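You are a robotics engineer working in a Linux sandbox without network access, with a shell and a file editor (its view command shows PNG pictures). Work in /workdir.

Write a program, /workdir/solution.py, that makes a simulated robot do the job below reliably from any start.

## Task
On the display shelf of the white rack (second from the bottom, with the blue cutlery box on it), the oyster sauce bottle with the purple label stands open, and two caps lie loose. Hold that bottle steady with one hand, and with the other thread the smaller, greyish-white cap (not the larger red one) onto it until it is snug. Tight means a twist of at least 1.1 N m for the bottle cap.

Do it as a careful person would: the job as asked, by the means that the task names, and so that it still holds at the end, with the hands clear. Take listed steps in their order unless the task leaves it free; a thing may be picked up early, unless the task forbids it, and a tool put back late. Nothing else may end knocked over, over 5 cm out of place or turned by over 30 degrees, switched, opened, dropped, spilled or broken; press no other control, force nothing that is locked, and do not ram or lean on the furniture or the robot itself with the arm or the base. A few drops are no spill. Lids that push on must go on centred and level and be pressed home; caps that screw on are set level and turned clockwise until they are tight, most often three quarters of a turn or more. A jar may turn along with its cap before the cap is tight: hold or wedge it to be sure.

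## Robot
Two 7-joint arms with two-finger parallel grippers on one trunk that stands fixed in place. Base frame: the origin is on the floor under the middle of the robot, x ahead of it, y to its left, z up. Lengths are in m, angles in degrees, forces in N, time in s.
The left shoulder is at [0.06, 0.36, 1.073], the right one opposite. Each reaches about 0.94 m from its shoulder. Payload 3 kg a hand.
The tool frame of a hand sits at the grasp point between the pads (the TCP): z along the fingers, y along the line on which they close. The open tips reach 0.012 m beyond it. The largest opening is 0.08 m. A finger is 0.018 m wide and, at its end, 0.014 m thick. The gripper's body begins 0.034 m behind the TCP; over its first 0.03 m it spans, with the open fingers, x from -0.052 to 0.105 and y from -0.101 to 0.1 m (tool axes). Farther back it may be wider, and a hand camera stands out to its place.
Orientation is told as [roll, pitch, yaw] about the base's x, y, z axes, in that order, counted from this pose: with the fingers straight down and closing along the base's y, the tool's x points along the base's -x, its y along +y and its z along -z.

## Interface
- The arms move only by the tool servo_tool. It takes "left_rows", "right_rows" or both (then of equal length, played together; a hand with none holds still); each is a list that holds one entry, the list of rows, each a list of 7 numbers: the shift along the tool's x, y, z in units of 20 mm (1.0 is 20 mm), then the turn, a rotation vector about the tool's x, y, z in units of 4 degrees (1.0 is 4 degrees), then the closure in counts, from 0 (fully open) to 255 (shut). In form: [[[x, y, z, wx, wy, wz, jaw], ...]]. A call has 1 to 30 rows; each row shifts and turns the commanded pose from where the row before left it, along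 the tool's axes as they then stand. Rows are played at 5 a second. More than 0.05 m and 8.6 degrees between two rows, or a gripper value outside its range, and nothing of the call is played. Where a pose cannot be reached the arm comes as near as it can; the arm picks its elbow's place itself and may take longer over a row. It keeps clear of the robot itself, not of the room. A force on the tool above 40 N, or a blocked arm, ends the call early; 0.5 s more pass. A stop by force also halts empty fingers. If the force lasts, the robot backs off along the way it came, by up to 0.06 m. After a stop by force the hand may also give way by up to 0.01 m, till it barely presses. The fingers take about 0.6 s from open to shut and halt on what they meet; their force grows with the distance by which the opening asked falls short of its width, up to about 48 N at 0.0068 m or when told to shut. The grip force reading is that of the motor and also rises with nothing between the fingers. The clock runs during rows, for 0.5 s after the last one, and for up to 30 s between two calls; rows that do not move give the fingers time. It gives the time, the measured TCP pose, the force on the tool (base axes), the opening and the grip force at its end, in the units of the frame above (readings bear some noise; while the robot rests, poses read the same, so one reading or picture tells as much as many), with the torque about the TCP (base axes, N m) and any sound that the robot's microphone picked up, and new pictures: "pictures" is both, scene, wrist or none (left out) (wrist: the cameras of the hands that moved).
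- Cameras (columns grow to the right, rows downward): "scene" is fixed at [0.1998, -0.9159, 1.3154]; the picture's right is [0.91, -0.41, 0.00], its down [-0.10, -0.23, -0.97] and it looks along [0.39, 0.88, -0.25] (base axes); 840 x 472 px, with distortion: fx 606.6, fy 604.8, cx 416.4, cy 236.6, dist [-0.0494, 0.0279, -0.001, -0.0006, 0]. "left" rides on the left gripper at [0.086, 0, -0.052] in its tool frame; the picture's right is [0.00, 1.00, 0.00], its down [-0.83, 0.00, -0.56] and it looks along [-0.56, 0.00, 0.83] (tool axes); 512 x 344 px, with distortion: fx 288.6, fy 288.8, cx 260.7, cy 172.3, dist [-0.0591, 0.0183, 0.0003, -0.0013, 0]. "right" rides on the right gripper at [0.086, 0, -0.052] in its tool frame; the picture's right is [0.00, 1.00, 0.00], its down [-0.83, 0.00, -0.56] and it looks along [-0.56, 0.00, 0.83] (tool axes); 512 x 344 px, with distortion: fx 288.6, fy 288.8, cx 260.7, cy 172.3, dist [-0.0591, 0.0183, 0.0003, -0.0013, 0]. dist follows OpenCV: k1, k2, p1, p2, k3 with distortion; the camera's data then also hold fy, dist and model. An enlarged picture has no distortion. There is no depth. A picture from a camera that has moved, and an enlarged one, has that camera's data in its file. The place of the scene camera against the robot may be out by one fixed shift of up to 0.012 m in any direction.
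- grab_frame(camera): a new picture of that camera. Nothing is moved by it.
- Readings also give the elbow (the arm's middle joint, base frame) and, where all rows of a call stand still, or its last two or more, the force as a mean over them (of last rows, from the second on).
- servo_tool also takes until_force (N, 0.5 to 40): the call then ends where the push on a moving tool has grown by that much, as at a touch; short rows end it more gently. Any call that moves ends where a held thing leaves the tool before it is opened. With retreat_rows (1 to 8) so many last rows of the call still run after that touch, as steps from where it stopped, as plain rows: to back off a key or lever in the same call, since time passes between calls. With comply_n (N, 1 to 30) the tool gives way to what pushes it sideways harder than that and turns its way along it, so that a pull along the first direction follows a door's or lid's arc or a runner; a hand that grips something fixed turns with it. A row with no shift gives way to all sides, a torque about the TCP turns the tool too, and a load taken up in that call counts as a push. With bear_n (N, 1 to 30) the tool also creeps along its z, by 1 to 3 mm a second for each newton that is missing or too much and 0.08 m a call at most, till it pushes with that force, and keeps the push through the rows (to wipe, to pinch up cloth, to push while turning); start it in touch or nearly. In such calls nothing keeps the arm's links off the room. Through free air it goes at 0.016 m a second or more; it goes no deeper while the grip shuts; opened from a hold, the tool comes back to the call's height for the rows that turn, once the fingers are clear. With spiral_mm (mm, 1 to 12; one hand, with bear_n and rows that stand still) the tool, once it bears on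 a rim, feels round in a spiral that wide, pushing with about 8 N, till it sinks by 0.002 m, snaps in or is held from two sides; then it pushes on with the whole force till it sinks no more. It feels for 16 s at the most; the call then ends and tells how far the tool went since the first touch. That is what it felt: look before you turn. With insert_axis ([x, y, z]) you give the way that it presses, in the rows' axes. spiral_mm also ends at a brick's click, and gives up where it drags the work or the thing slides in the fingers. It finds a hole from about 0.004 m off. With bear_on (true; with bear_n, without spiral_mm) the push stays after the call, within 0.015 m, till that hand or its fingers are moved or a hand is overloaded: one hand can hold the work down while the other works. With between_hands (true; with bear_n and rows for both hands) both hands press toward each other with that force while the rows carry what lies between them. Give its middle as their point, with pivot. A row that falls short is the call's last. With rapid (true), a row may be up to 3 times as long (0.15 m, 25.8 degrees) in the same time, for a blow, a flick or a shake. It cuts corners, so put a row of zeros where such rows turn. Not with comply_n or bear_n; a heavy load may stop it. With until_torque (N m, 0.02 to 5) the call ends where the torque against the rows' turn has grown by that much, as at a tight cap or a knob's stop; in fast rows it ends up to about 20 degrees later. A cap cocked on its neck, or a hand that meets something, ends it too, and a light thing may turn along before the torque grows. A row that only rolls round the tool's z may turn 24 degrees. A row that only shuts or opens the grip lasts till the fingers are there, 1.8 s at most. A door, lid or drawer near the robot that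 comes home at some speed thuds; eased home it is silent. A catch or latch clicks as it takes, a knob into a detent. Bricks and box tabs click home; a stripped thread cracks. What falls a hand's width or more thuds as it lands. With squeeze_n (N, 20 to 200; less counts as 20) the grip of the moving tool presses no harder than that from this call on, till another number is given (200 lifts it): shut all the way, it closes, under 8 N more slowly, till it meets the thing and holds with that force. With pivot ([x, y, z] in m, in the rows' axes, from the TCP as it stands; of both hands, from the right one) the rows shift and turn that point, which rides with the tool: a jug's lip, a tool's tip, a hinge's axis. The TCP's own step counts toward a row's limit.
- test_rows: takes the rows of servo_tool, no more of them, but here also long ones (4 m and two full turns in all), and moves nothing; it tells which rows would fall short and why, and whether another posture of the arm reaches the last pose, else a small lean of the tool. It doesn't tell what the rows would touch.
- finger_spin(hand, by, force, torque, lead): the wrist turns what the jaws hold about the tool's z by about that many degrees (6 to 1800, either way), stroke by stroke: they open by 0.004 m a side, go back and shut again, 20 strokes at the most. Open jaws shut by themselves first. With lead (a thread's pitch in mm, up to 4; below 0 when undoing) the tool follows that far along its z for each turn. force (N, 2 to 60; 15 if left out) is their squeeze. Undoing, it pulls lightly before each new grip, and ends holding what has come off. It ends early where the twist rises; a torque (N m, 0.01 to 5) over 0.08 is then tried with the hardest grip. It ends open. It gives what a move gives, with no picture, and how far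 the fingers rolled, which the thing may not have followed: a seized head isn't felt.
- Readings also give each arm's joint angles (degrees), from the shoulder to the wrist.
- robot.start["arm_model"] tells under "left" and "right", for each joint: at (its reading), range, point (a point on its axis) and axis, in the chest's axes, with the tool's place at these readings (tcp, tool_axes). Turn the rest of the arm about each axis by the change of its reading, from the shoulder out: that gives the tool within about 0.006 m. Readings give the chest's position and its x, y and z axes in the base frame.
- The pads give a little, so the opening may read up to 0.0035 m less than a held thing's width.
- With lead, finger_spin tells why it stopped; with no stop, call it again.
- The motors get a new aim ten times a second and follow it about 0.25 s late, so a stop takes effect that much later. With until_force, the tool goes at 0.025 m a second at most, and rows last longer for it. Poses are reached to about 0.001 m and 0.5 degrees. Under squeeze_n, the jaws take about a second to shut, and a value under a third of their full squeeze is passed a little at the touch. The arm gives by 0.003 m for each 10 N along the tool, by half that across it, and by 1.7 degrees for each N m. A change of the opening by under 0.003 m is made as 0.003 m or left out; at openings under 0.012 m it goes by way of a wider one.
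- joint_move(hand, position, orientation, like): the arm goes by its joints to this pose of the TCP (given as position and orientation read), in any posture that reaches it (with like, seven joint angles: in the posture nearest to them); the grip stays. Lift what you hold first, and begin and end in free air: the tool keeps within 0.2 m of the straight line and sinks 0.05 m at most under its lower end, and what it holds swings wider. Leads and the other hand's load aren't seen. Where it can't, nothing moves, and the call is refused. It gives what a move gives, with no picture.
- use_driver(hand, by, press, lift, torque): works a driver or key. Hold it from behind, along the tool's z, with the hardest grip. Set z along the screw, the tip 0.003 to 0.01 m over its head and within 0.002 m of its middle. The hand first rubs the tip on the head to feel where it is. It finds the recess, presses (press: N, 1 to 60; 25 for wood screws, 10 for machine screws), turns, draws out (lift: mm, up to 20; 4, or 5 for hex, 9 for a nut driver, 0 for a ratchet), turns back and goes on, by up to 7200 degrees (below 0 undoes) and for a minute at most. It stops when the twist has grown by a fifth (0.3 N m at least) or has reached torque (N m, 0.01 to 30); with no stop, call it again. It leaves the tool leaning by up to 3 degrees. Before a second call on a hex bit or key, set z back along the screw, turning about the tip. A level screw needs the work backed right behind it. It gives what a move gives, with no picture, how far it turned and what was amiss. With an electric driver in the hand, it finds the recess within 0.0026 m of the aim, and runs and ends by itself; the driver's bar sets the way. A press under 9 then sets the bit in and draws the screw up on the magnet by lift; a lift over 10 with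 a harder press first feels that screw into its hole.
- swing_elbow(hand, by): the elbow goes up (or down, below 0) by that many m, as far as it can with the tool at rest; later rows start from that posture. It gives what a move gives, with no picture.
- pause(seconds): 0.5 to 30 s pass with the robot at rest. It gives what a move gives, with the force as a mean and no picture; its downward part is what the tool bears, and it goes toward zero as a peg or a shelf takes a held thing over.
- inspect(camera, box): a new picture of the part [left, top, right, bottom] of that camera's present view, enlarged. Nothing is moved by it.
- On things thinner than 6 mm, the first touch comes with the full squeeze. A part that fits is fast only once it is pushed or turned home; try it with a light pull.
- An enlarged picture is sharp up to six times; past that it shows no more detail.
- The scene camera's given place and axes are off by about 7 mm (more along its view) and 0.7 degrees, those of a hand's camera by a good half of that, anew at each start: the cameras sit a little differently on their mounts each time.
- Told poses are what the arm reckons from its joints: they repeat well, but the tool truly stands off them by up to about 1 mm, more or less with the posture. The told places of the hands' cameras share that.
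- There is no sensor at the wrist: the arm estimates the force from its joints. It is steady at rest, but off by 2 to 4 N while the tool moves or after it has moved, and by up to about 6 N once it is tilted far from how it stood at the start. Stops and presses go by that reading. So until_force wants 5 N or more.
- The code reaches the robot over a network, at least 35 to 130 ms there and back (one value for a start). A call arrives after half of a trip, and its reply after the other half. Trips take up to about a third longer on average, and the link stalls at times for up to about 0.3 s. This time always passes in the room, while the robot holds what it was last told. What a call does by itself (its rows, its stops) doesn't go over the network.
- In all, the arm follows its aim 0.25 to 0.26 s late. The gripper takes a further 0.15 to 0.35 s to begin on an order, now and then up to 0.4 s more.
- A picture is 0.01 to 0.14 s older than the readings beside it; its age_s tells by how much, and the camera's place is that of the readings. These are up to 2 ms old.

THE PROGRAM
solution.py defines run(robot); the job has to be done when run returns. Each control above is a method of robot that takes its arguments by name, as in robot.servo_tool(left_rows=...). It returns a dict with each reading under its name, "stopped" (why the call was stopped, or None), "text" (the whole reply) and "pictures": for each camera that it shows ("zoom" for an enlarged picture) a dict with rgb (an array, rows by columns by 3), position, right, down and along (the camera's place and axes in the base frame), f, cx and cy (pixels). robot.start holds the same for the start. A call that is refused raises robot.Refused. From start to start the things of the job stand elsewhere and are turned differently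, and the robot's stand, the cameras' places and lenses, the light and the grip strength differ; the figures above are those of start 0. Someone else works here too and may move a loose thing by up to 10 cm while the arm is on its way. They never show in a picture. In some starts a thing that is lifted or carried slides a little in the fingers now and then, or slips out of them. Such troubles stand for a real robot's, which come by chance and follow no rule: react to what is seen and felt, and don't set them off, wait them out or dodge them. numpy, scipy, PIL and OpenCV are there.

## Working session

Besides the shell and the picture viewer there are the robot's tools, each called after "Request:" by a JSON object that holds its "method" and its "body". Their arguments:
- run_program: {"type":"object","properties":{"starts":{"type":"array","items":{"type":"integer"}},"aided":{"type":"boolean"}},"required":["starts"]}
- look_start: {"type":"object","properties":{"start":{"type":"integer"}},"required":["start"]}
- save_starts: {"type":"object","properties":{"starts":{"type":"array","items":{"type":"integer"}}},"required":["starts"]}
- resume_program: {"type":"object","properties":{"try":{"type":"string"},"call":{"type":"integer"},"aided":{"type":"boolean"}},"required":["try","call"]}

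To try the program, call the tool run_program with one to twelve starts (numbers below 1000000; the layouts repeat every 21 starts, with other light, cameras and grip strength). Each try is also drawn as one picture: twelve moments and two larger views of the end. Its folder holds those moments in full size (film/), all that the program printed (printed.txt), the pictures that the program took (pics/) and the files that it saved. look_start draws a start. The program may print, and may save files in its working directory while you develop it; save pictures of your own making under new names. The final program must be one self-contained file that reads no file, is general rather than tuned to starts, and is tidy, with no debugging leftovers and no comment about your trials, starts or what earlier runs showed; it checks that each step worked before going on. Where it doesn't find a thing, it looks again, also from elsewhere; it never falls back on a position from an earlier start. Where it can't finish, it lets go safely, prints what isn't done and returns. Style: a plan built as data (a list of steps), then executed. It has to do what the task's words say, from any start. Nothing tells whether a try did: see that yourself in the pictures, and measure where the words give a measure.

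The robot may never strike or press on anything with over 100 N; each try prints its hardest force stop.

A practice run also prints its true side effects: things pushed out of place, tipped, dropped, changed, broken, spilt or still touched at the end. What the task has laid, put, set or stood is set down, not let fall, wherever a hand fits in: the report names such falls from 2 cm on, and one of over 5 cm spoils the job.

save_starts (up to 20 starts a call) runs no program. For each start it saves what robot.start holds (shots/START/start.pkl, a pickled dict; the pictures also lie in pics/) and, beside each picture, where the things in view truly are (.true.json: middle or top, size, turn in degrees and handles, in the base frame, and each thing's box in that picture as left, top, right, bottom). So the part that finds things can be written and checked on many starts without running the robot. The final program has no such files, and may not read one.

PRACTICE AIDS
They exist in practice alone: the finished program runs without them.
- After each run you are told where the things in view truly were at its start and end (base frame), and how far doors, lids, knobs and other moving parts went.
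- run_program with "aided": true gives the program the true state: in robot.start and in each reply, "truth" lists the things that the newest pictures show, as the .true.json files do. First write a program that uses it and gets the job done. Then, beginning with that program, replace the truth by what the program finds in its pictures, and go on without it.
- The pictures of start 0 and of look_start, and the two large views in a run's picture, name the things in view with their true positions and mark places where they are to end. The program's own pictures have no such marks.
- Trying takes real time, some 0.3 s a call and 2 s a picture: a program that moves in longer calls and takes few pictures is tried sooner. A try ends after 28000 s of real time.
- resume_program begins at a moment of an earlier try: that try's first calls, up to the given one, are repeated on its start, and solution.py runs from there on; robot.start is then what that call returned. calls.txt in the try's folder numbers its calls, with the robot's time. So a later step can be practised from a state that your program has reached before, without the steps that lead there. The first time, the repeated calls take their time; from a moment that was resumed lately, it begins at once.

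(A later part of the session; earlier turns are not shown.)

```bash
cd /workdir && cat src/b_plan.py
```

```text
# ---------------------------------------------------------------- the room
# Upright stacks of balls, as height and radius.
BOTTLE_BALLS = np.array([(.027, .03), (.06, .029), (.09, .028), (.12, .024), (.145, .021), (.168, .02)])
SHOULDER_BALLS = np.array([(0, .11), (-.12, .07), (-.24, .09)])   # the servo keeps the hands out of these
AMPLE = 0.04             # clearance that counts as ample
LEAST = 0.2              # lowest score of a way that may be taken


def corner_distance(a, b):
    """Signed distance from the region where both a and b are below zero."""
    return np.hypot(np.maximum(a, 0), np.maximum(b, 0)) + np.minimum(np.maximum(a, b), 0)


def bottle_balls(foot):
    return np.asarray(foot)[..., None, :] + BOTTLE_BALLS[:, :1] * UP, BOTTLE_BALLS[:, 1]


def joined(*groups):
    return np.concatenate([g[0] for g in groups]), np.concatenate([g[1] for g in groups])


def apart(centres, radii, group):
    """Clearance between balls (any leading axes) and one group of balls."""
    others, sizes = group
    square = (centres ** 2).sum(-1)[..., None] + (others ** 2).sum(-1) - 2 * centres @ others.T
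    return ((np.sqrt(np.maximum(square, 0)) - sizes).min(-1) - radii).min(-1)


class Rack:
    """The rack's frame: u runs into the shelf, v to the left from the inside of the left post."""

    CELL = 0.01
    GRID_LOW = np.array([-0.1, -BAY_WIDTH, SHELF_Z])
    GRID_SHAPE = (60, 112, 39)

    def __init__(self, yaw, front, left):
        self.yaw = yaw
        self.axes = turn(2, yaw)
        self.origin = self.axes @ [front, left, 0]
        self.clutter = np.ones(self.GRID_SHAPE)     # distance from the other things on the shelf
        self.passage = np.ones(self.GRID_SHAPE[:2])   # room round a bottle that is carried low

    def local(self, points):
        return (points - self.origin) @ self.axes

    def world(self, points):
        return np.asarray(points, float) @ self.axes.T + self.origin

    def cells(self):
        return self.GRID_LOW + (np.stack(np.indices(self.GRID_SHAPE), -1) + 0.5) * self.CELL

    def fill(self, taken, cap):
        spots = self.cells()[:, :, 0]
        from_cap = np.linalg.norm((spots - self.local(cap))[..., :2], axis=-1) - CAP_RADIUS
        taken = taken & (from_cap > 0.014)[..., None]
        self.clutter = (ndimage.distance_transform_edt(~taken) - 0.5) * self.CELL
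        self.passage = np.minimum.reduce([self.clutter.min(-1), from_cap, -spots[..., 1]]) - BOTTLE_RADIUS

    def sample(self, field, points):
        index = (self.local(points) - self.GRID_LOW) / self.CELL - 0.5
        return ndimage.map_coordinates(field, np.moveaxis(index, -1, 0)[:field.ndim], order=1, mode="nearest")

    def from_clutter(self, points):
        return self.sample(self.clutter, points)

    def way_out(self):
        """For each place on the shelf, how far the bottle has to go to leave it."""
        cost = self.CELL * np.where(self.passage > 0.018, 1, np.where(self.passage > 0.008, 2, 12))
        goal = self.cells()[:, :, 0, 0] < OVER_EDGE - 0.03
        left = np.where(goal, 0, 9.0)
        for _ in range(sum(left.shape)):
            straight = ndimage.minimum_filter(left, footprint=[[0, 1, 0], [1, 0, 1], [0, 1, 0]]) + cost
            left = np.minimum.reduce([left, straight, ndimage.minimum_filter(left, 3) + 1.41 * cost])
        return left

    def from_frame(self, points):
        """Distance from the rack, taken as a wall with one open bay, and from the robot's stand."""
        u, v, z = np.moveaxis(self.local(points), -1, 0)
        inside = np.minimum.reduce([z - SHELF_Z, CEILING_Z - z, -v, v + BAY_WIDTH])
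        x, y = points[..., 0], points[..., 1]
        return np.minimum.reduce([corner_distance(-u, inside), BAY_DEPTH - u,
                                  corner_distance(x - 0.21, z - 0.74), corner_distance(x + 0.04, np.abs(y) - 0.13)])


# ---------------------------------------------------------------- choosing the ways
STAND_OFF = 0.10         # a hand starts its straight run at the bottle from this far
OVER_EDGE = -0.04
LIFT = 0.015             # the bottle is carried just over the shelf
HOVER = 0.062            # height of the TCP over the mouth while the hand looks at it
CAP_GRIP_Z = SHELF_Z + 0.0145
BATCH = 500              # postures are scored so many at a time
POSTURE_DOUBT = 5.0      # degrees by which the arm's own choice of posture may differ from the plan
SPARE = np.array([18, 45, 18, 18, 18, 25, 18])   # how far a winding route keeps from each joint's stops


def neck_pose(foot, yaw, dip):
    axes = aimed(yaw, dip)
    return foot + NECK_GRIP * UP - PAD_AHEAD * axes[..., 2], axes


def cap_pose(cap, axes):
    return (cap - PAD_AHEAD * axes[..., 2]) * [1, 1, 0] + CAP_GRIP_Z * UP, axes


def backed(pose, by):
    """The pose drawn back level, against the way that its fingers point."""
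    place, axes = pose
    return place - by * unit(axes[..., 2] * [1, 1, 0]), axes


def raised(pose, by):
    return pose[0] + np.asarray(by)[..., None] * UP, pose[1]


def best_few(scores, count, kinds=None, each=2):
    """The numbers of the best usable entries, only a few of each kind."""
    chosen, used = [], {}
    for i in np.argsort(-scores):
        if scores[i] < LEAST or len(chosen) == count:
            break
        kind = i if kinds is None else kinds[i]
        if used.get(kind, 0) < each:
            used[kind] = used.get(kind, 0) + 1
            chosen.append(i)
    return np.array(chosen, int)


def grid(*values):
    return [g.ravel() for g in np.meshgrid(*values, indexing="ij")]


class Planner:
    """Finds postures and ways that keep clear of the rack, the things on it and the other arm."""

    def __init__(self, arms, rack):
        self.arms, self.rack = arms, rack
        self.trunk = joined(*[(arm.shoulder + SHOULDER_BALLS[:, :1] * UP, SHOULDER_BALLS[:, 1]) for arm in arms.values()])
        self.rng = np.random.default_rng(0)

    def body(self, hand, q):
        return self.arms[hand].balls(q), BALL_RADIUS

    def score(self, hand, q, avoid=None):
        """Scores of postures: 1 and more is ample room all round, 0 is touching or at a stop."""
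        arm, q = self.arms[hand], np.asarray(q)
        if q[..., 0].size > 2 * BATCH:
            batches = np.array_split(q.reshape(-1, 7), q[..., 0].size // BATCH)
            return np.concatenate([self.score(hand, batch, avoid) for batch in batches]).reshape(q.shape[:-1])
        centres = arm.balls(q)
        room = np.minimum(self.rack.from_frame(centres + TIP_RISE), self.rack.from_clutter(centres))
        room = (room + HAND_SLACK - BALL_RADIUS)[..., 4:].min(-1)
        if avoid is not None:
            room = np.minimum(room, apart(centres, BALL_RADIUS, avoid))
        room = np.minimum(room, apart(centres[..., 15:, :], BALL_RADIUS[15:], self.trunk))
        return np.minimum(room / AMPLE, arm.ease(q))

    def play(self, hand, q, rows, avoid=None):
        """Follows small steps from postures q; gives the postures on the way and the way's score."""
        trail, sure = self.arms[hand].follow(q, rows)
        scores = np.minimum(self.score(hand, trail[..., 1:, :], avoid), 1.5)
        haste = np.abs(np.diff(trail, axis=-2)).max((-1, -2))
        worst = np.minimum.reduce([scores.min(-1), (24 - haste) / 12, sure])
        return trail, np.minimum(worst, 1) + 0.1 * scores.mean(-1)

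    def run(self, hand, q, poses, avoid=None):
        return self.play(hand, q, sweep(poses), avoid)

    def rehearse(self, hand, postures, ways, avoid=None):
        """The scores of ways with any numbers of poses, each begun a little off its posture to either side.

        With the upper arm upright, the first and third joints stand in for each other and may be far off.
        """
        rows = [sweep(poses) for poses in ways]
        rows = zip(*[steps + steps[-1:] * (max(map(len, rows)) - len(steps)) for steps in rows])
        rows = [[np.array(part) for part in zip(*row)] for row in rows]
        postures = np.array(postures)
        off = np.interp(np.abs(postures[:, 1:2]), (2, 6), (40, POSTURE_DOUBT)) * self.arms[hand].self_motion(postures)
        return self.play(hand, np.array([postures - off, postures + off]), rows, avoid)[1].min(0)

    def reversible(self, hand, ways, avoid=None):
        """Those of the ways that the arm can also go backward, with the worse of the two scores."""
        if ways:
            back = self.rehearse(hand, [w.trail[-1] for w in ways], [w.poses[::-1] for w in ways], avoid)
            for way, score in zip(ways, back):
                way.score = min(way.score, score)
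        return sorted((way for way in ways if way.score > LEAST), key=lambda way: -way.score)

    def elbow_swing(self, hand, q, poses, avoid):
        """How far to raise the elbow before the tool goes on from the first of the poses, and that way's score."""
        arm = self.arms[hand]
        swings, motion = np.array([0, -6, 6, -12, 12, -20, 20]), arm.self_motion(q)
        rise = np.diff(arm.links([q, q + motion])[0][:, 2, 2])[0]
        swings = swings[(swings == 0) | (np.abs(swings * rise) > 0.005)]
        scores = self.run(hand, q + swings[:, None] * motion, poses[:1] + poses, avoid)[1]
        best = (np.minimum(scores, 0.4) - 0.005 * np.abs(swings)).argmax()
        return swings[best] * rise, scores[best]

    def options(self, hand, pose, count, avoid=None, spacing=10.0, each=2):
        """The best postures for a row of poses, and the number of the pose of each."""
        q, which = self.arms[hand].postures(*pose, spacing)
        front = np.abs(q[:, 0]) < 115
        q, which = q[front], which[front]
        if len(q):
            keep = best_few(np.minimum(self.score(hand, q, avoid), 1.2) - 0.0005 * np.abs(q[:, 2]), count, which, each)
            q, which = q[keep], which[keep]
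        return q, which

    def station(self, hand, q, spot, dip, avoid):
        """A short route from posture q to a good one for looking into the bay from about this spot, or None."""
        back, aside, lean = grid([0, 0.04, 0.08], [0, -0.04, 0.04, -0.08, 0.08, -0.14, 0.14], [0, -6, 6])
        places = spot + np.column_stack([-back, aside, 0 * back]) @ self.rack.axes.T
        axes = aimed(self.rack.yaw - 25 * (places @ self.rack.axes[:, 1]), dip + lean) @ turn(2, 180)
        options, which = self.arms[hand].postures(places, axes)
        if not len(options):
            return None
        scores = self.score(hand, options, avoid)
        cost = (2 * back + 2 * np.abs(aside) + 0.01 * np.abs(lean))[which] + 0.0015 * np.abs(options - q).sum(-1)
        cost += 0.002 * np.abs(options[:, 2]) + 0.03 * np.maximum(-self.arms[hand].leeway(options), 0)
        merit = np.where(scores > 0.6, 3 + np.minimum(scores, 1) - cost, 0)
        routes = (self.route(hand, q, options[i], avoid, winding=False) for i in best_few(merit, 8, which))
        return next((route for route in routes if route), None)

    def extend(self, hand, ways, feet, yaws, count, to_go=0.0):
        """Adds one leg to each way of carrying the bottle and keeps the best."""
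        starts = np.array([w.poses[-1][0] for w in ways]), np.array([w.poses[-1][1] for w in ways])
        ends = neck_pose(feet, yaws, np.array([w.dip for w in ways]))
        trail, scores = self.run(hand, [w.trail[-1] for w in ways], [starts, ends])
        passed = np.array([w.foot for w in ways])[:, None]
        passed = passed + (feet[:, None] - passed) * np.linspace(0, 1, 16)[1:, None]
        gone = np.linalg.norm((passed - ways[0].home)[..., :2], axis=-1)
        cramped = max(0, 0.02 - self.rack.sample(self.rack.passage, ways[0].home[None])[0])
        room = self.rack.sample(self.rack.passage, passed) + cramped * np.maximum(0, 1 - gone / 0.08)
        room = np.where(self.rack.local(passed)[..., 0] < OVER_EDGE, 1, room)
        scores = np.minimum.reduce([scores, room.min(-1) / 0.025, [w.score for w in ways]])
        rank = 2 + np.minimum(scores, 0.9) + 0.15 * np.minimum(self.score(hand, trail[:, -1]), 1.5) - 1.5 * to_go
        keep = best_few(np.where(scores > LEAST, rank, 0), count, [w.kind for w in ways])
        return self.reversible(hand, [SimpleNamespace(**{
            **vars(ways[i]), "score": scores[i], "foot": feet[i], "yaw": yaws[i],
            "poses": ways[i].poses + [(ends[0][i], ends[1][i])],
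            "trail": np.concatenate([ways[i].trail, trail[i, 1:]])}) for i in keep])

    def exits(self, hand, foot):
        """Ways to take the standing bottle by its neck and bring it upright over the shelf's edge."""
        arm, rack, rng = self.arms[hand], self.rack, self.rng
        yaw, dip = grid(bearing(foot - arm.shoulder) + np.arange(-36, 61, 6) * arm.mirror, [0, 10, 20, 30, 40])
        pose = neck_pose(foot, yaw, dip)
        q, which = self.options(hand, pose, 260, spacing=6.0)
        ways = [SimpleNamespace(score=1.2, home=foot, foot=foot, yaw=yaw[n], dip=dip[n], kind=i,
                                poses=[(pose[0][n], pose[1][n])], trail=q[i][None]) for i, n in enumerate(which)]
        for back in (0, 0.045):
            if ways:
                yaws = np.array([w.yaw for w in ways])
                ways = self.extend(hand, ways, foot + LIFT * UP - back * heading_of(yaws), yaws, 200)
        to_go = rack.way_out()
        out = []
        for _ in range(10):
            out += [w for w in ways if rack.local(w.foot)[0] < OVER_EDGE]
            ways = [w for w in ways if rack.local(w.foot)[0] >= OVER_EDGE]
            if not ways:
                break
            ways = ways * (600 // len(ways))
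            now = np.array([w.foot for w in ways])
            legs = heading_of(rng.uniform(0, 360, (len(now), 6))) * rng.uniform(0.05, 0.17, (len(now), 6, 1))
            tries = now[:, None] + legs
            left = rack.sample(to_go, tries)
            feet = tries[np.arange(len(now)), left.argmin(-1)]
            swing = np.linalg.norm(feet - now, axis=-1) * rng.uniform(-40, 300, len(now))
            ways = self.extend(hand, ways, feet, np.array([w.yaw for w in ways]) + arm.mirror * swing, 80,
                               left.min(-1))
        return sorted(out, key=lambda w: -min(w.score, 0.9) + 0.03 * len(w.poses))[:80]

    def carries(self, hand, exits, bench):
        """These ways, carried on till the bottle's foot is at the point bench, with the ways to and from them."""
        arm = self.arms[hand]
        n, swing = grid(np.arange(len(exits)), np.arange(-50, 71, 20))
        yaws = bearing(bench - arm.shoulder) + arm.mirror * swing
        ways = self.extend(hand, [exits[i] for i in n], np.tile(bench, (len(n), 1)), yaws, 40)
        if not ways:
            return []
        end = np.array([w.poses[-1][0] for w in ways]), np.array([w.poses[-1][1] for w in ways])
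        trail, scores = self.run(hand, [w.trail[-1] for w in ways], [end, backed(end, STAND_OFF)])
        for way, away, score in zip(ways, trail, scores):
            way.away, way.score = away, min(way.score, score)
        ways = sorted(ways, key=lambda w: -w.score)[:10]
        for way in ways:
            way.entry = self.retreat(hand, way.trail[0], way.poses[0], way.poses[3:])
        trips = [w.entry.poses[::-1] + w.poses + [backed(w.poses[-1], STAND_OFF)] for w in ways]
        scores = self.rehearse(hand, [w.entry.trail[-1] for w in ways] + [w.away[-1] for w in ways],
                               trips + [trip[::-1] for trip in trips])
        for way, score in zip(ways, scores.reshape(2, -1).min(0)):
            way.score = min(way.score, way.entry.score, score)
        return ways

    def retreat(self, hand, q, grip, known):
        """The best way for the open hand from the standing bottle's neck to outside the rack.

        It goes straight back, or joins a known way out.
        """
        clear = backed(grip, STAND_OFF)
        first, near = self.run(hand, q, [grip, clear])
        depth = (self.rack.local(clear[0])[0] + 0.08) / np.cos(np.radians(bearing(grip[1][:, 2]) - self.rack.yaw))
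        known = [pose for pose in known if (pose[0] - clear[0]) @ grip[1][:, 2] < 0.03]
        ways = []
        for poses in [[backed(clear, np.clip(depth, 0.04, 0.6))]] + [known[k:] for k in range(len(known))]:
            trail, score = self.run(hand, first[-1], [clear] + poses, bottle_balls(grip[0] * [1, 1, 0] + SHELF_Z * UP))
            ways.append(SimpleNamespace(score=min(score, near, 0.9), poses=[clear] + poses, trail=trail))
        return max(ways, key=lambda way: way.score - 0.03 * len(way.poses))

    def holds(self, hand, bench):
        """Ways for a level hand between the bottle's body at the bench and a place to wait, best first."""
        arm = self.arms[hand]
        yaw = bearing(bench - arm.shoulder) + arm.mirror * np.arange(10, 91, 10)
        axes = aimed(yaw, 0 * yaw) @ turn(2, 180)
        place = bench + BODY_GRIP * UP - PAD_AHEAD * axes[..., 2]
        q, which = self.options(hand, (place, axes), 18)
        if not len(q):
            return []
        poses = [(place[which], axes[which]), backed((place[which], axes[which]), STAND_OFF)]
        trail, scores = self.run(hand, q, poses)
        ways = [SimpleNamespace(score=scores[i], poses=[(p[i], r[i]) for p, r in poses], trail=trail[i])
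                for i in best_few(scores, 10, which)]
        return self.reversible(hand, ways)[:6]

    def screwing(self, hand, bench, avoid):
        """Postures for an upright hand over the mouth, with room to turn all round; best first."""
        yaw = np.arange(0, 360, 30.0)
        place = np.tile(bench + (BOTTLE_HEIGHT + HOVER) * UP, (len(yaw), 1))
        axes = aimed(yaw, 90 + 0 * yaw)
        q, which = self.options(hand, (place, axes), 24, avoid)
        if not len(q):
            return []
        trail, scores = self.run(hand, q, [(place[which], axes[which]), (place[which] - HOVER * UP, axes[which])], avoid)
        spun = np.repeat(trail[:, -1:], 12, 1)
        spun[..., 6] = np.linspace(-180, 90, 12)
        scores = np.minimum(scores, self.score(hand, spun, avoid).min(-1))
        merit = np.minimum(scores, 1) * (1 - 0.002 * np.abs(q[:, 2]) - 0.001 * np.abs(q[:, 6] + 45))
        return [SimpleNamespace(score=scores[i], q=q[i]) for i in best_few(merit, 4)]

    def cap_ways(self, hand, cap, dips, avoid=None, quarters=(0,)):
        """Ways from the cap to outside the rack, best first; the hand may turn by quarters over the cap."""
        arm = self.arms[hand]
        toward = bearing(cap - arm.shoulder)
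        yaw, dip = grid(toward + (np.arange(0, 360, 24) if min(dips) == 90 else np.arange(-40, 41, 10)), dips)
        place, axes = cap_pose(cap, aimed(yaw, dip))
        q, which = self.options(hand, (place, axes), 60, avoid, each=4)
        if not len(q):
            return []
        n, out_yaw, quarter = grid(np.arange(len(q)), [0, -20, 20, -40, 40], quarters)
        grip = place[which[n]], axes[which[n]]
        over = raised(grip, 0.035)
        way = heading_of(out_yaw + self.rack.yaw)
        outside = over[0] - way * ((self.rack.local(cap)[0] + 0.13) / (way @ self.rack.axes[:, 0]))[:, None], over[1]
        poses = [grip, over, outside, raised(outside, 0.08)]
        trail, scores = self.run(hand, q[n], poses, avoid)
        if any(quarters):
            scores = np.minimum(scores, self.run(hand, q[n], [grip, (grip[0], grip[1] @ turn(2, quarter))], avoid)[1])
        scores = scores - 0.004 * (90 - dip[which[n]]) - 0.001 * np.abs(out_yaw)
        ways = [SimpleNamespace(score=scores[i], poses=[(p[i], r[i]) for p, r in poses], trail=trail[i], quarter=quarter[i])
                for i in best_few(scores, 12, n)]
        return self.reversible(hand, ways, avoid)[:4]

    def any_cap_ways(self, hand, cap, avoid=None):
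        """Ways that centre the cap between the fingers; failing those, ways that can bring it nearer."""
        centring = self.cap_ways(hand, cap, [90], avoid, (-90, 90))
        if centring and centring[0].score > 0.4:
            return centring
        plain = self.cap_ways(hand, cap, [90], avoid) + self.cap_ways(hand, cap, [80, 70, 62], avoid)
        return sorted(plain, key=lambda way: -way.score)

    def cap_move(self, hand, q, grip, avoid):
        """The best place near the shelf's edge to which the held cap can go, to be centred there."""
        here = self.rack.local(grip[0])
        best, best_score = None, LEAST
        for u, v in zip(*grid([0.035, 0.07], here[1] + np.arange(-0.12, 0.13, 0.04))):
            spot = self.rack.world([u, v, SHELF_Z])
            there = cap_pose(spot, grip[1])
            room = self.rack.from_clutter(np.linspace(grip[0], there[0], 12)).min() - CAP_RADIUS
            score = min(room / 0.03, self.run(hand, q, [grip, raised(grip, 0.02), raised(there, 0.02), there], avoid)[1])
            if score > best_score:
                score = min(score, max([way.score for way in self.cap_ways(hand, spot, [90], avoid, (-90, 90))], default=0))
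            if score > best_score:
                best, best_score = spot, score
        return best

    def benches(self, holder):
        """Places in the air before the rack where the bottle's foot might be held."""
        x, y, z = grid(np.arange(0.30, 0.66, 0.05), np.arange(-0.3, 0.31, 0.1), [0.84, 0.92])
        points = np.stack([x, y, z], -1)
        u = self.rack.local(points)[:, 0]
        reach = [np.linalg.norm((points - self.arms[h].shoulder)[:, :2], axis=-1) for h in (holder, OTHER[holder])]
        cost = np.abs(u + 0.2) + np.abs(reach[0] - 0.55) + np.abs(reach[1] - 0.6) + 0.3 * (z - SHELF_Z)
        return [points[i] for i in np.argsort(cost) if u[i] < -0.125]

    def teamwork(self, foot, cap, best=None):
        """Chooses the worker, the bench and the ways there, unless the best choice so far is as good."""
        workers = []
        for hand in self.arms:
            caps = self.any_cap_ways(hand, cap)
            exits = self.exits(hand, foot) if caps else []
            if exits:
                ease = min(max(w.score for w in exits), caps[0].score, 1.0)
                workers.append((ease + 0.2 * (caps[0].quarter != 0), hand, exits, ease))
        for _, hand, exits, ease in sorted(workers, key=lambda w: -w[0]):
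            for tried, bench in enumerate(self.benches(OTHER[hand])[:30]):
                if best and best.score > min(0.75 - 0.015 * tried, 0.85 * ease):
                    break
                team = self.team_at(hand, exits, cap, bench, best.score if best else LEAST)
                best = team or best
        return best

    def team_at(self, worker, exits, cap, bench, to_beat):
        holder = OTHER[worker]
        holds = [h for h in self.holds(holder, bench) if h.score > to_beat]
        carries = [c for c in self.carries(worker, exits, bench) if c.score > to_beat] if holds else []
        pairs = []
        for carry in carries:
            feet = np.array([place for place, _ in sweep(carry.poses)]) - NECK_GRIP * UP
            moving = self.body(worker, np.concatenate([carry.trail, carry.entry.trail]))
            for hold in holds:
                waiting, holding = self.body(holder, hold.trail[-1]), self.body(holder, hold.trail[0])
                room = min(apart(*moving, waiting).min(), apart(*bottle_balls(feet), waiting).min(),
                           apart(*self.body(holder, hold.trail), self.body(worker, carry.trail[-1])).min(),
                           apart(*self.body(worker, carry.away), holding).min())
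                pairs.append((min(hold.score, carry.score, room / AMPLE), hold, carry))
        tried, best = [], None
        for score, hold, carry in sorted(pairs, key=lambda p: -p[0]):
            if score <= to_beat or len(tried) == 3 or any(hold is h for h in tried):
                continue
            tried.append(hold)
            holding = self.body(holder, hold.trail[0])
            screws = [screw for screw in self.screwing(worker, bench, holding) if screw.score > to_beat]
            caps = self.any_cap_ways(worker, cap, joined(holding, bottle_balls(bench))) if screws else []
            if caps and caps[0].score > to_beat:
                to_beat = min(score, screws[0].score, caps[0].score)
                best = SimpleNamespace(score=to_beat, worker=worker, holder=holder, bench=bench, hold=hold, carry=carry)
        return best

    def route(self, hand, start, goal, avoid, winding=True):
        """Postures from start to goal with straight, clear legs in joint space between them, or None."""
        arm = self.arms[hand]
        ends = np.array([start, goal])

        def rated(q):
            return np.array([self.score(hand, q, avoid), 0.75 + arm.leeway(q) / 12])

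        def clear(a, b):
            q = np.linspace(a, b, int(np.abs(b - a).max() / 4) + 2)
            need = np.minimum((at_ends[:, None] + np.abs(q[:, None] - ends).max(-1) / 80).min(-1), 0.75)
            return (rated(q) >= need).all()

        at_ends = rated(ends) - 0.1
        if self.score(hand, goal, avoid) < 0.1:
            return None
        if clear(start, goal):
            return [start, goal]
        vias = start + (goal - start) * self.rng.random((900, 7)) + self.rng.normal(0, np.linspace(5, 40, 900), (7, 900)).T
        vias = vias[rated(vias).min(0) > 0.9]
        lengths = np.linalg.norm(arm.balls(vias)[:, None] - arm.balls(ends), axis=-1).mean(-1).sum(-1)
        for via in vias[np.argsort(lengths + 0.01 * np.maximum(np.abs(vias[:, 1]) - 45, 0))[:250]]:
            if clear(start, via) and clear(via, goal):
                return [start, via, goal]
        path = self.winding_route(arm, start, goal, clear) if winding else None
        return path and self.drawn_taut(path, clear)

    def winding_route(self, arm, start, goal, clear):
        """Grows trees of clear legs from both ends till they meet."""
        trees = [[[start]], [[goal]]]
        for attempt in range(4000):
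            mine, theirs = trees[attempt % 2], trees[1 - attempt % 2]
            spare = np.maximum(SPARE - attempt / 40, 18)
            aim = start + (goal - start) * self.rng.random(7) + self.rng.normal(0, 15 + attempt / 30, 7)
            aim = np.clip(aim, arm.low + spare, arm.high - spare)
            near = min(mine, key=lambda branch: np.abs(branch[-1] - aim).sum())
            new = near[-1] + (aim - near[-1]) * 40 / max(40, np.abs(aim - near[-1]).max())
            if clear(near[-1], new):
                mine.append(near + [new])
                meet = min(theirs, key=lambda branch: np.abs(branch[-1] - new).sum())
                if clear(new, meet[-1]):
                    return (mine[-1] + meet[::-1])[::-1 if attempt % 2 else 1]
        return None

    def drawn_taut(self, path, clear):
        """The path with its corners cut and its needless postures left out."""
        for _ in range(300):
            cut = np.sort(self.rng.uniform(0, len(path) - 1, 2))
            first, last = cut.astype(int)
            ends = [path[k] + share * (path[k + 1] - path[k]) for k, share in zip((first, last), cut % 1)]
            if first < last and clear(*ends):
                path = path[:first + 1] + ends + path[last + 1:]
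        short = path[:1]
        while len(path) > 1:
            path = path[next(k for k in range(len(path) - 1, 0, -1) if k == 1 or clear(path[0], path[k])):]
            short.append(path[0])
        return short
```

```bash
cd /workdir && cat src/d_move.py
```

```text
# ---------------------------------------------------------------- driving the robot
ROW_SHIFT, ROW_TURN, MOST_ROWS = 0.02, 4.0, 30


class Hands:
    """The robot's controls, with the newest readings and each gripper's present order."""

    def __init__(self, robot):
        self.robot = robot
        self.now = dict(robot.start)
        self.jaw = {"left": 0, "right": 0}

    def call(self, control, **arguments):
        try:
            reply = getattr(self.robot, control)(**arguments)
        except self.robot.Refused as refusal:
            raise Trouble(f"{control} was refused: {refusal}") from refusal
        self.now.update(reply)
        return reply

    def pose(self, hand):
        return np.array(self.now[hand + "_position"]), axes_of(self.now[hand + "_orientation"])

    def posture(self, hand):
        return np.array(self.now[hand + "_joint angles"])

    def gap(self, hand):
        return self.now[hand + "_finger_gap"]

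    def torque(self, hand):
        return np.array(self.now[hand + "_torque"])

    def play(self, hand, rows, **options):
        """Plays rows without their jaw values; tells why the tool was stopped, if it was."""
        rows = [[float(value) for value in row] + [self.jaw[hand]] for row in rows]
        for first in range(0, len(rows), MOST_ROWS):
            stopped = self.call("servo_tool", **{hand + "_rows": [rows[first:first + MOST_ROWS]]}, **options)["stopped"]
            if stopped:
                return stopped
        return None

    def move(self, hand, poses, step=0.02, **options):
        """Moves the tool through poses in straight legs."""
        trail = [self.pose(hand)]
        trail += sweep(trail + list(poses), step)
        return self.play(hand, [[*r0.T @ (p1 - p0) / ROW_SHIFT, *np.degrees(rotvec(r0.T @ r1)) / ROW_TURN]
                                for (p0, r0), (p1, r1) in zip(trail, trail[1:])], **options)

    def roll(self, hand, degrees, step=20.0, rests=0, **options):
        """Turns the tool about its own axis, clockwise as it looks."""
        count = int(abs(degrees) / step) + 1
        return self.play(hand, [[0] * 5 + [degrees / count / ROW_TURN]] * count + [[0] * 6] * rests, **options)

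    def settle(self):
        """Gives fingers that have lost their hold the time to show it."""
        self.call("pause", seconds=1)

    def open(self, hand, gap=FULL_GAP):
        self.jaw[hand] = int(round(255 * (1 - gap / FULL_GAP)))
        self.play(hand, np.zeros((4, 6)))

    def release(self, hand, gap=FULL_GAP):
        """Opens by degrees, so that what was held does not go along with a finger."""
        held = self.gap(hand)
        for width in (held - 0.0005, held + 0.0035, held + 0.0085, gap):
            self.open(hand, np.clip(width, 0, gap))

    def shut(self, hand, squeeze=200):
        self.jaw[hand] = 255
        self.play(hand, np.zeros((6, 6)), squeeze_n=squeeze)

    def take_posture(self, arm, like):
        place, axes = arm.tool(like)
        return self.call("joint_move", hand=arm.hand, position=place.tolist(),
                         orientation=orientation_of(axes), like=like.tolist())["stopped"]

    def jump(self, arm, path):
        """Goes by the joints along a path of postures, in short legs; tells whether the arm kept to it."""
        for start, end in zip(path, path[1:]):
            for like in np.linspace(start, end, int(np.abs(end - start).max() / 30) + 2)[1:]:
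                before = self.posture(arm.hand)
                try:
                    stopped = self.take_posture(arm, like)
                except Trouble:
                    return False
                if stopped:
                    self.take_posture(arm, before)
                    raise Trouble(stopped)
                if np.linalg.norm(arm.balls(self.posture(arm.hand)) - arm.balls(like), axis=-1).max() > 0.05:
                    return False
        return True
```

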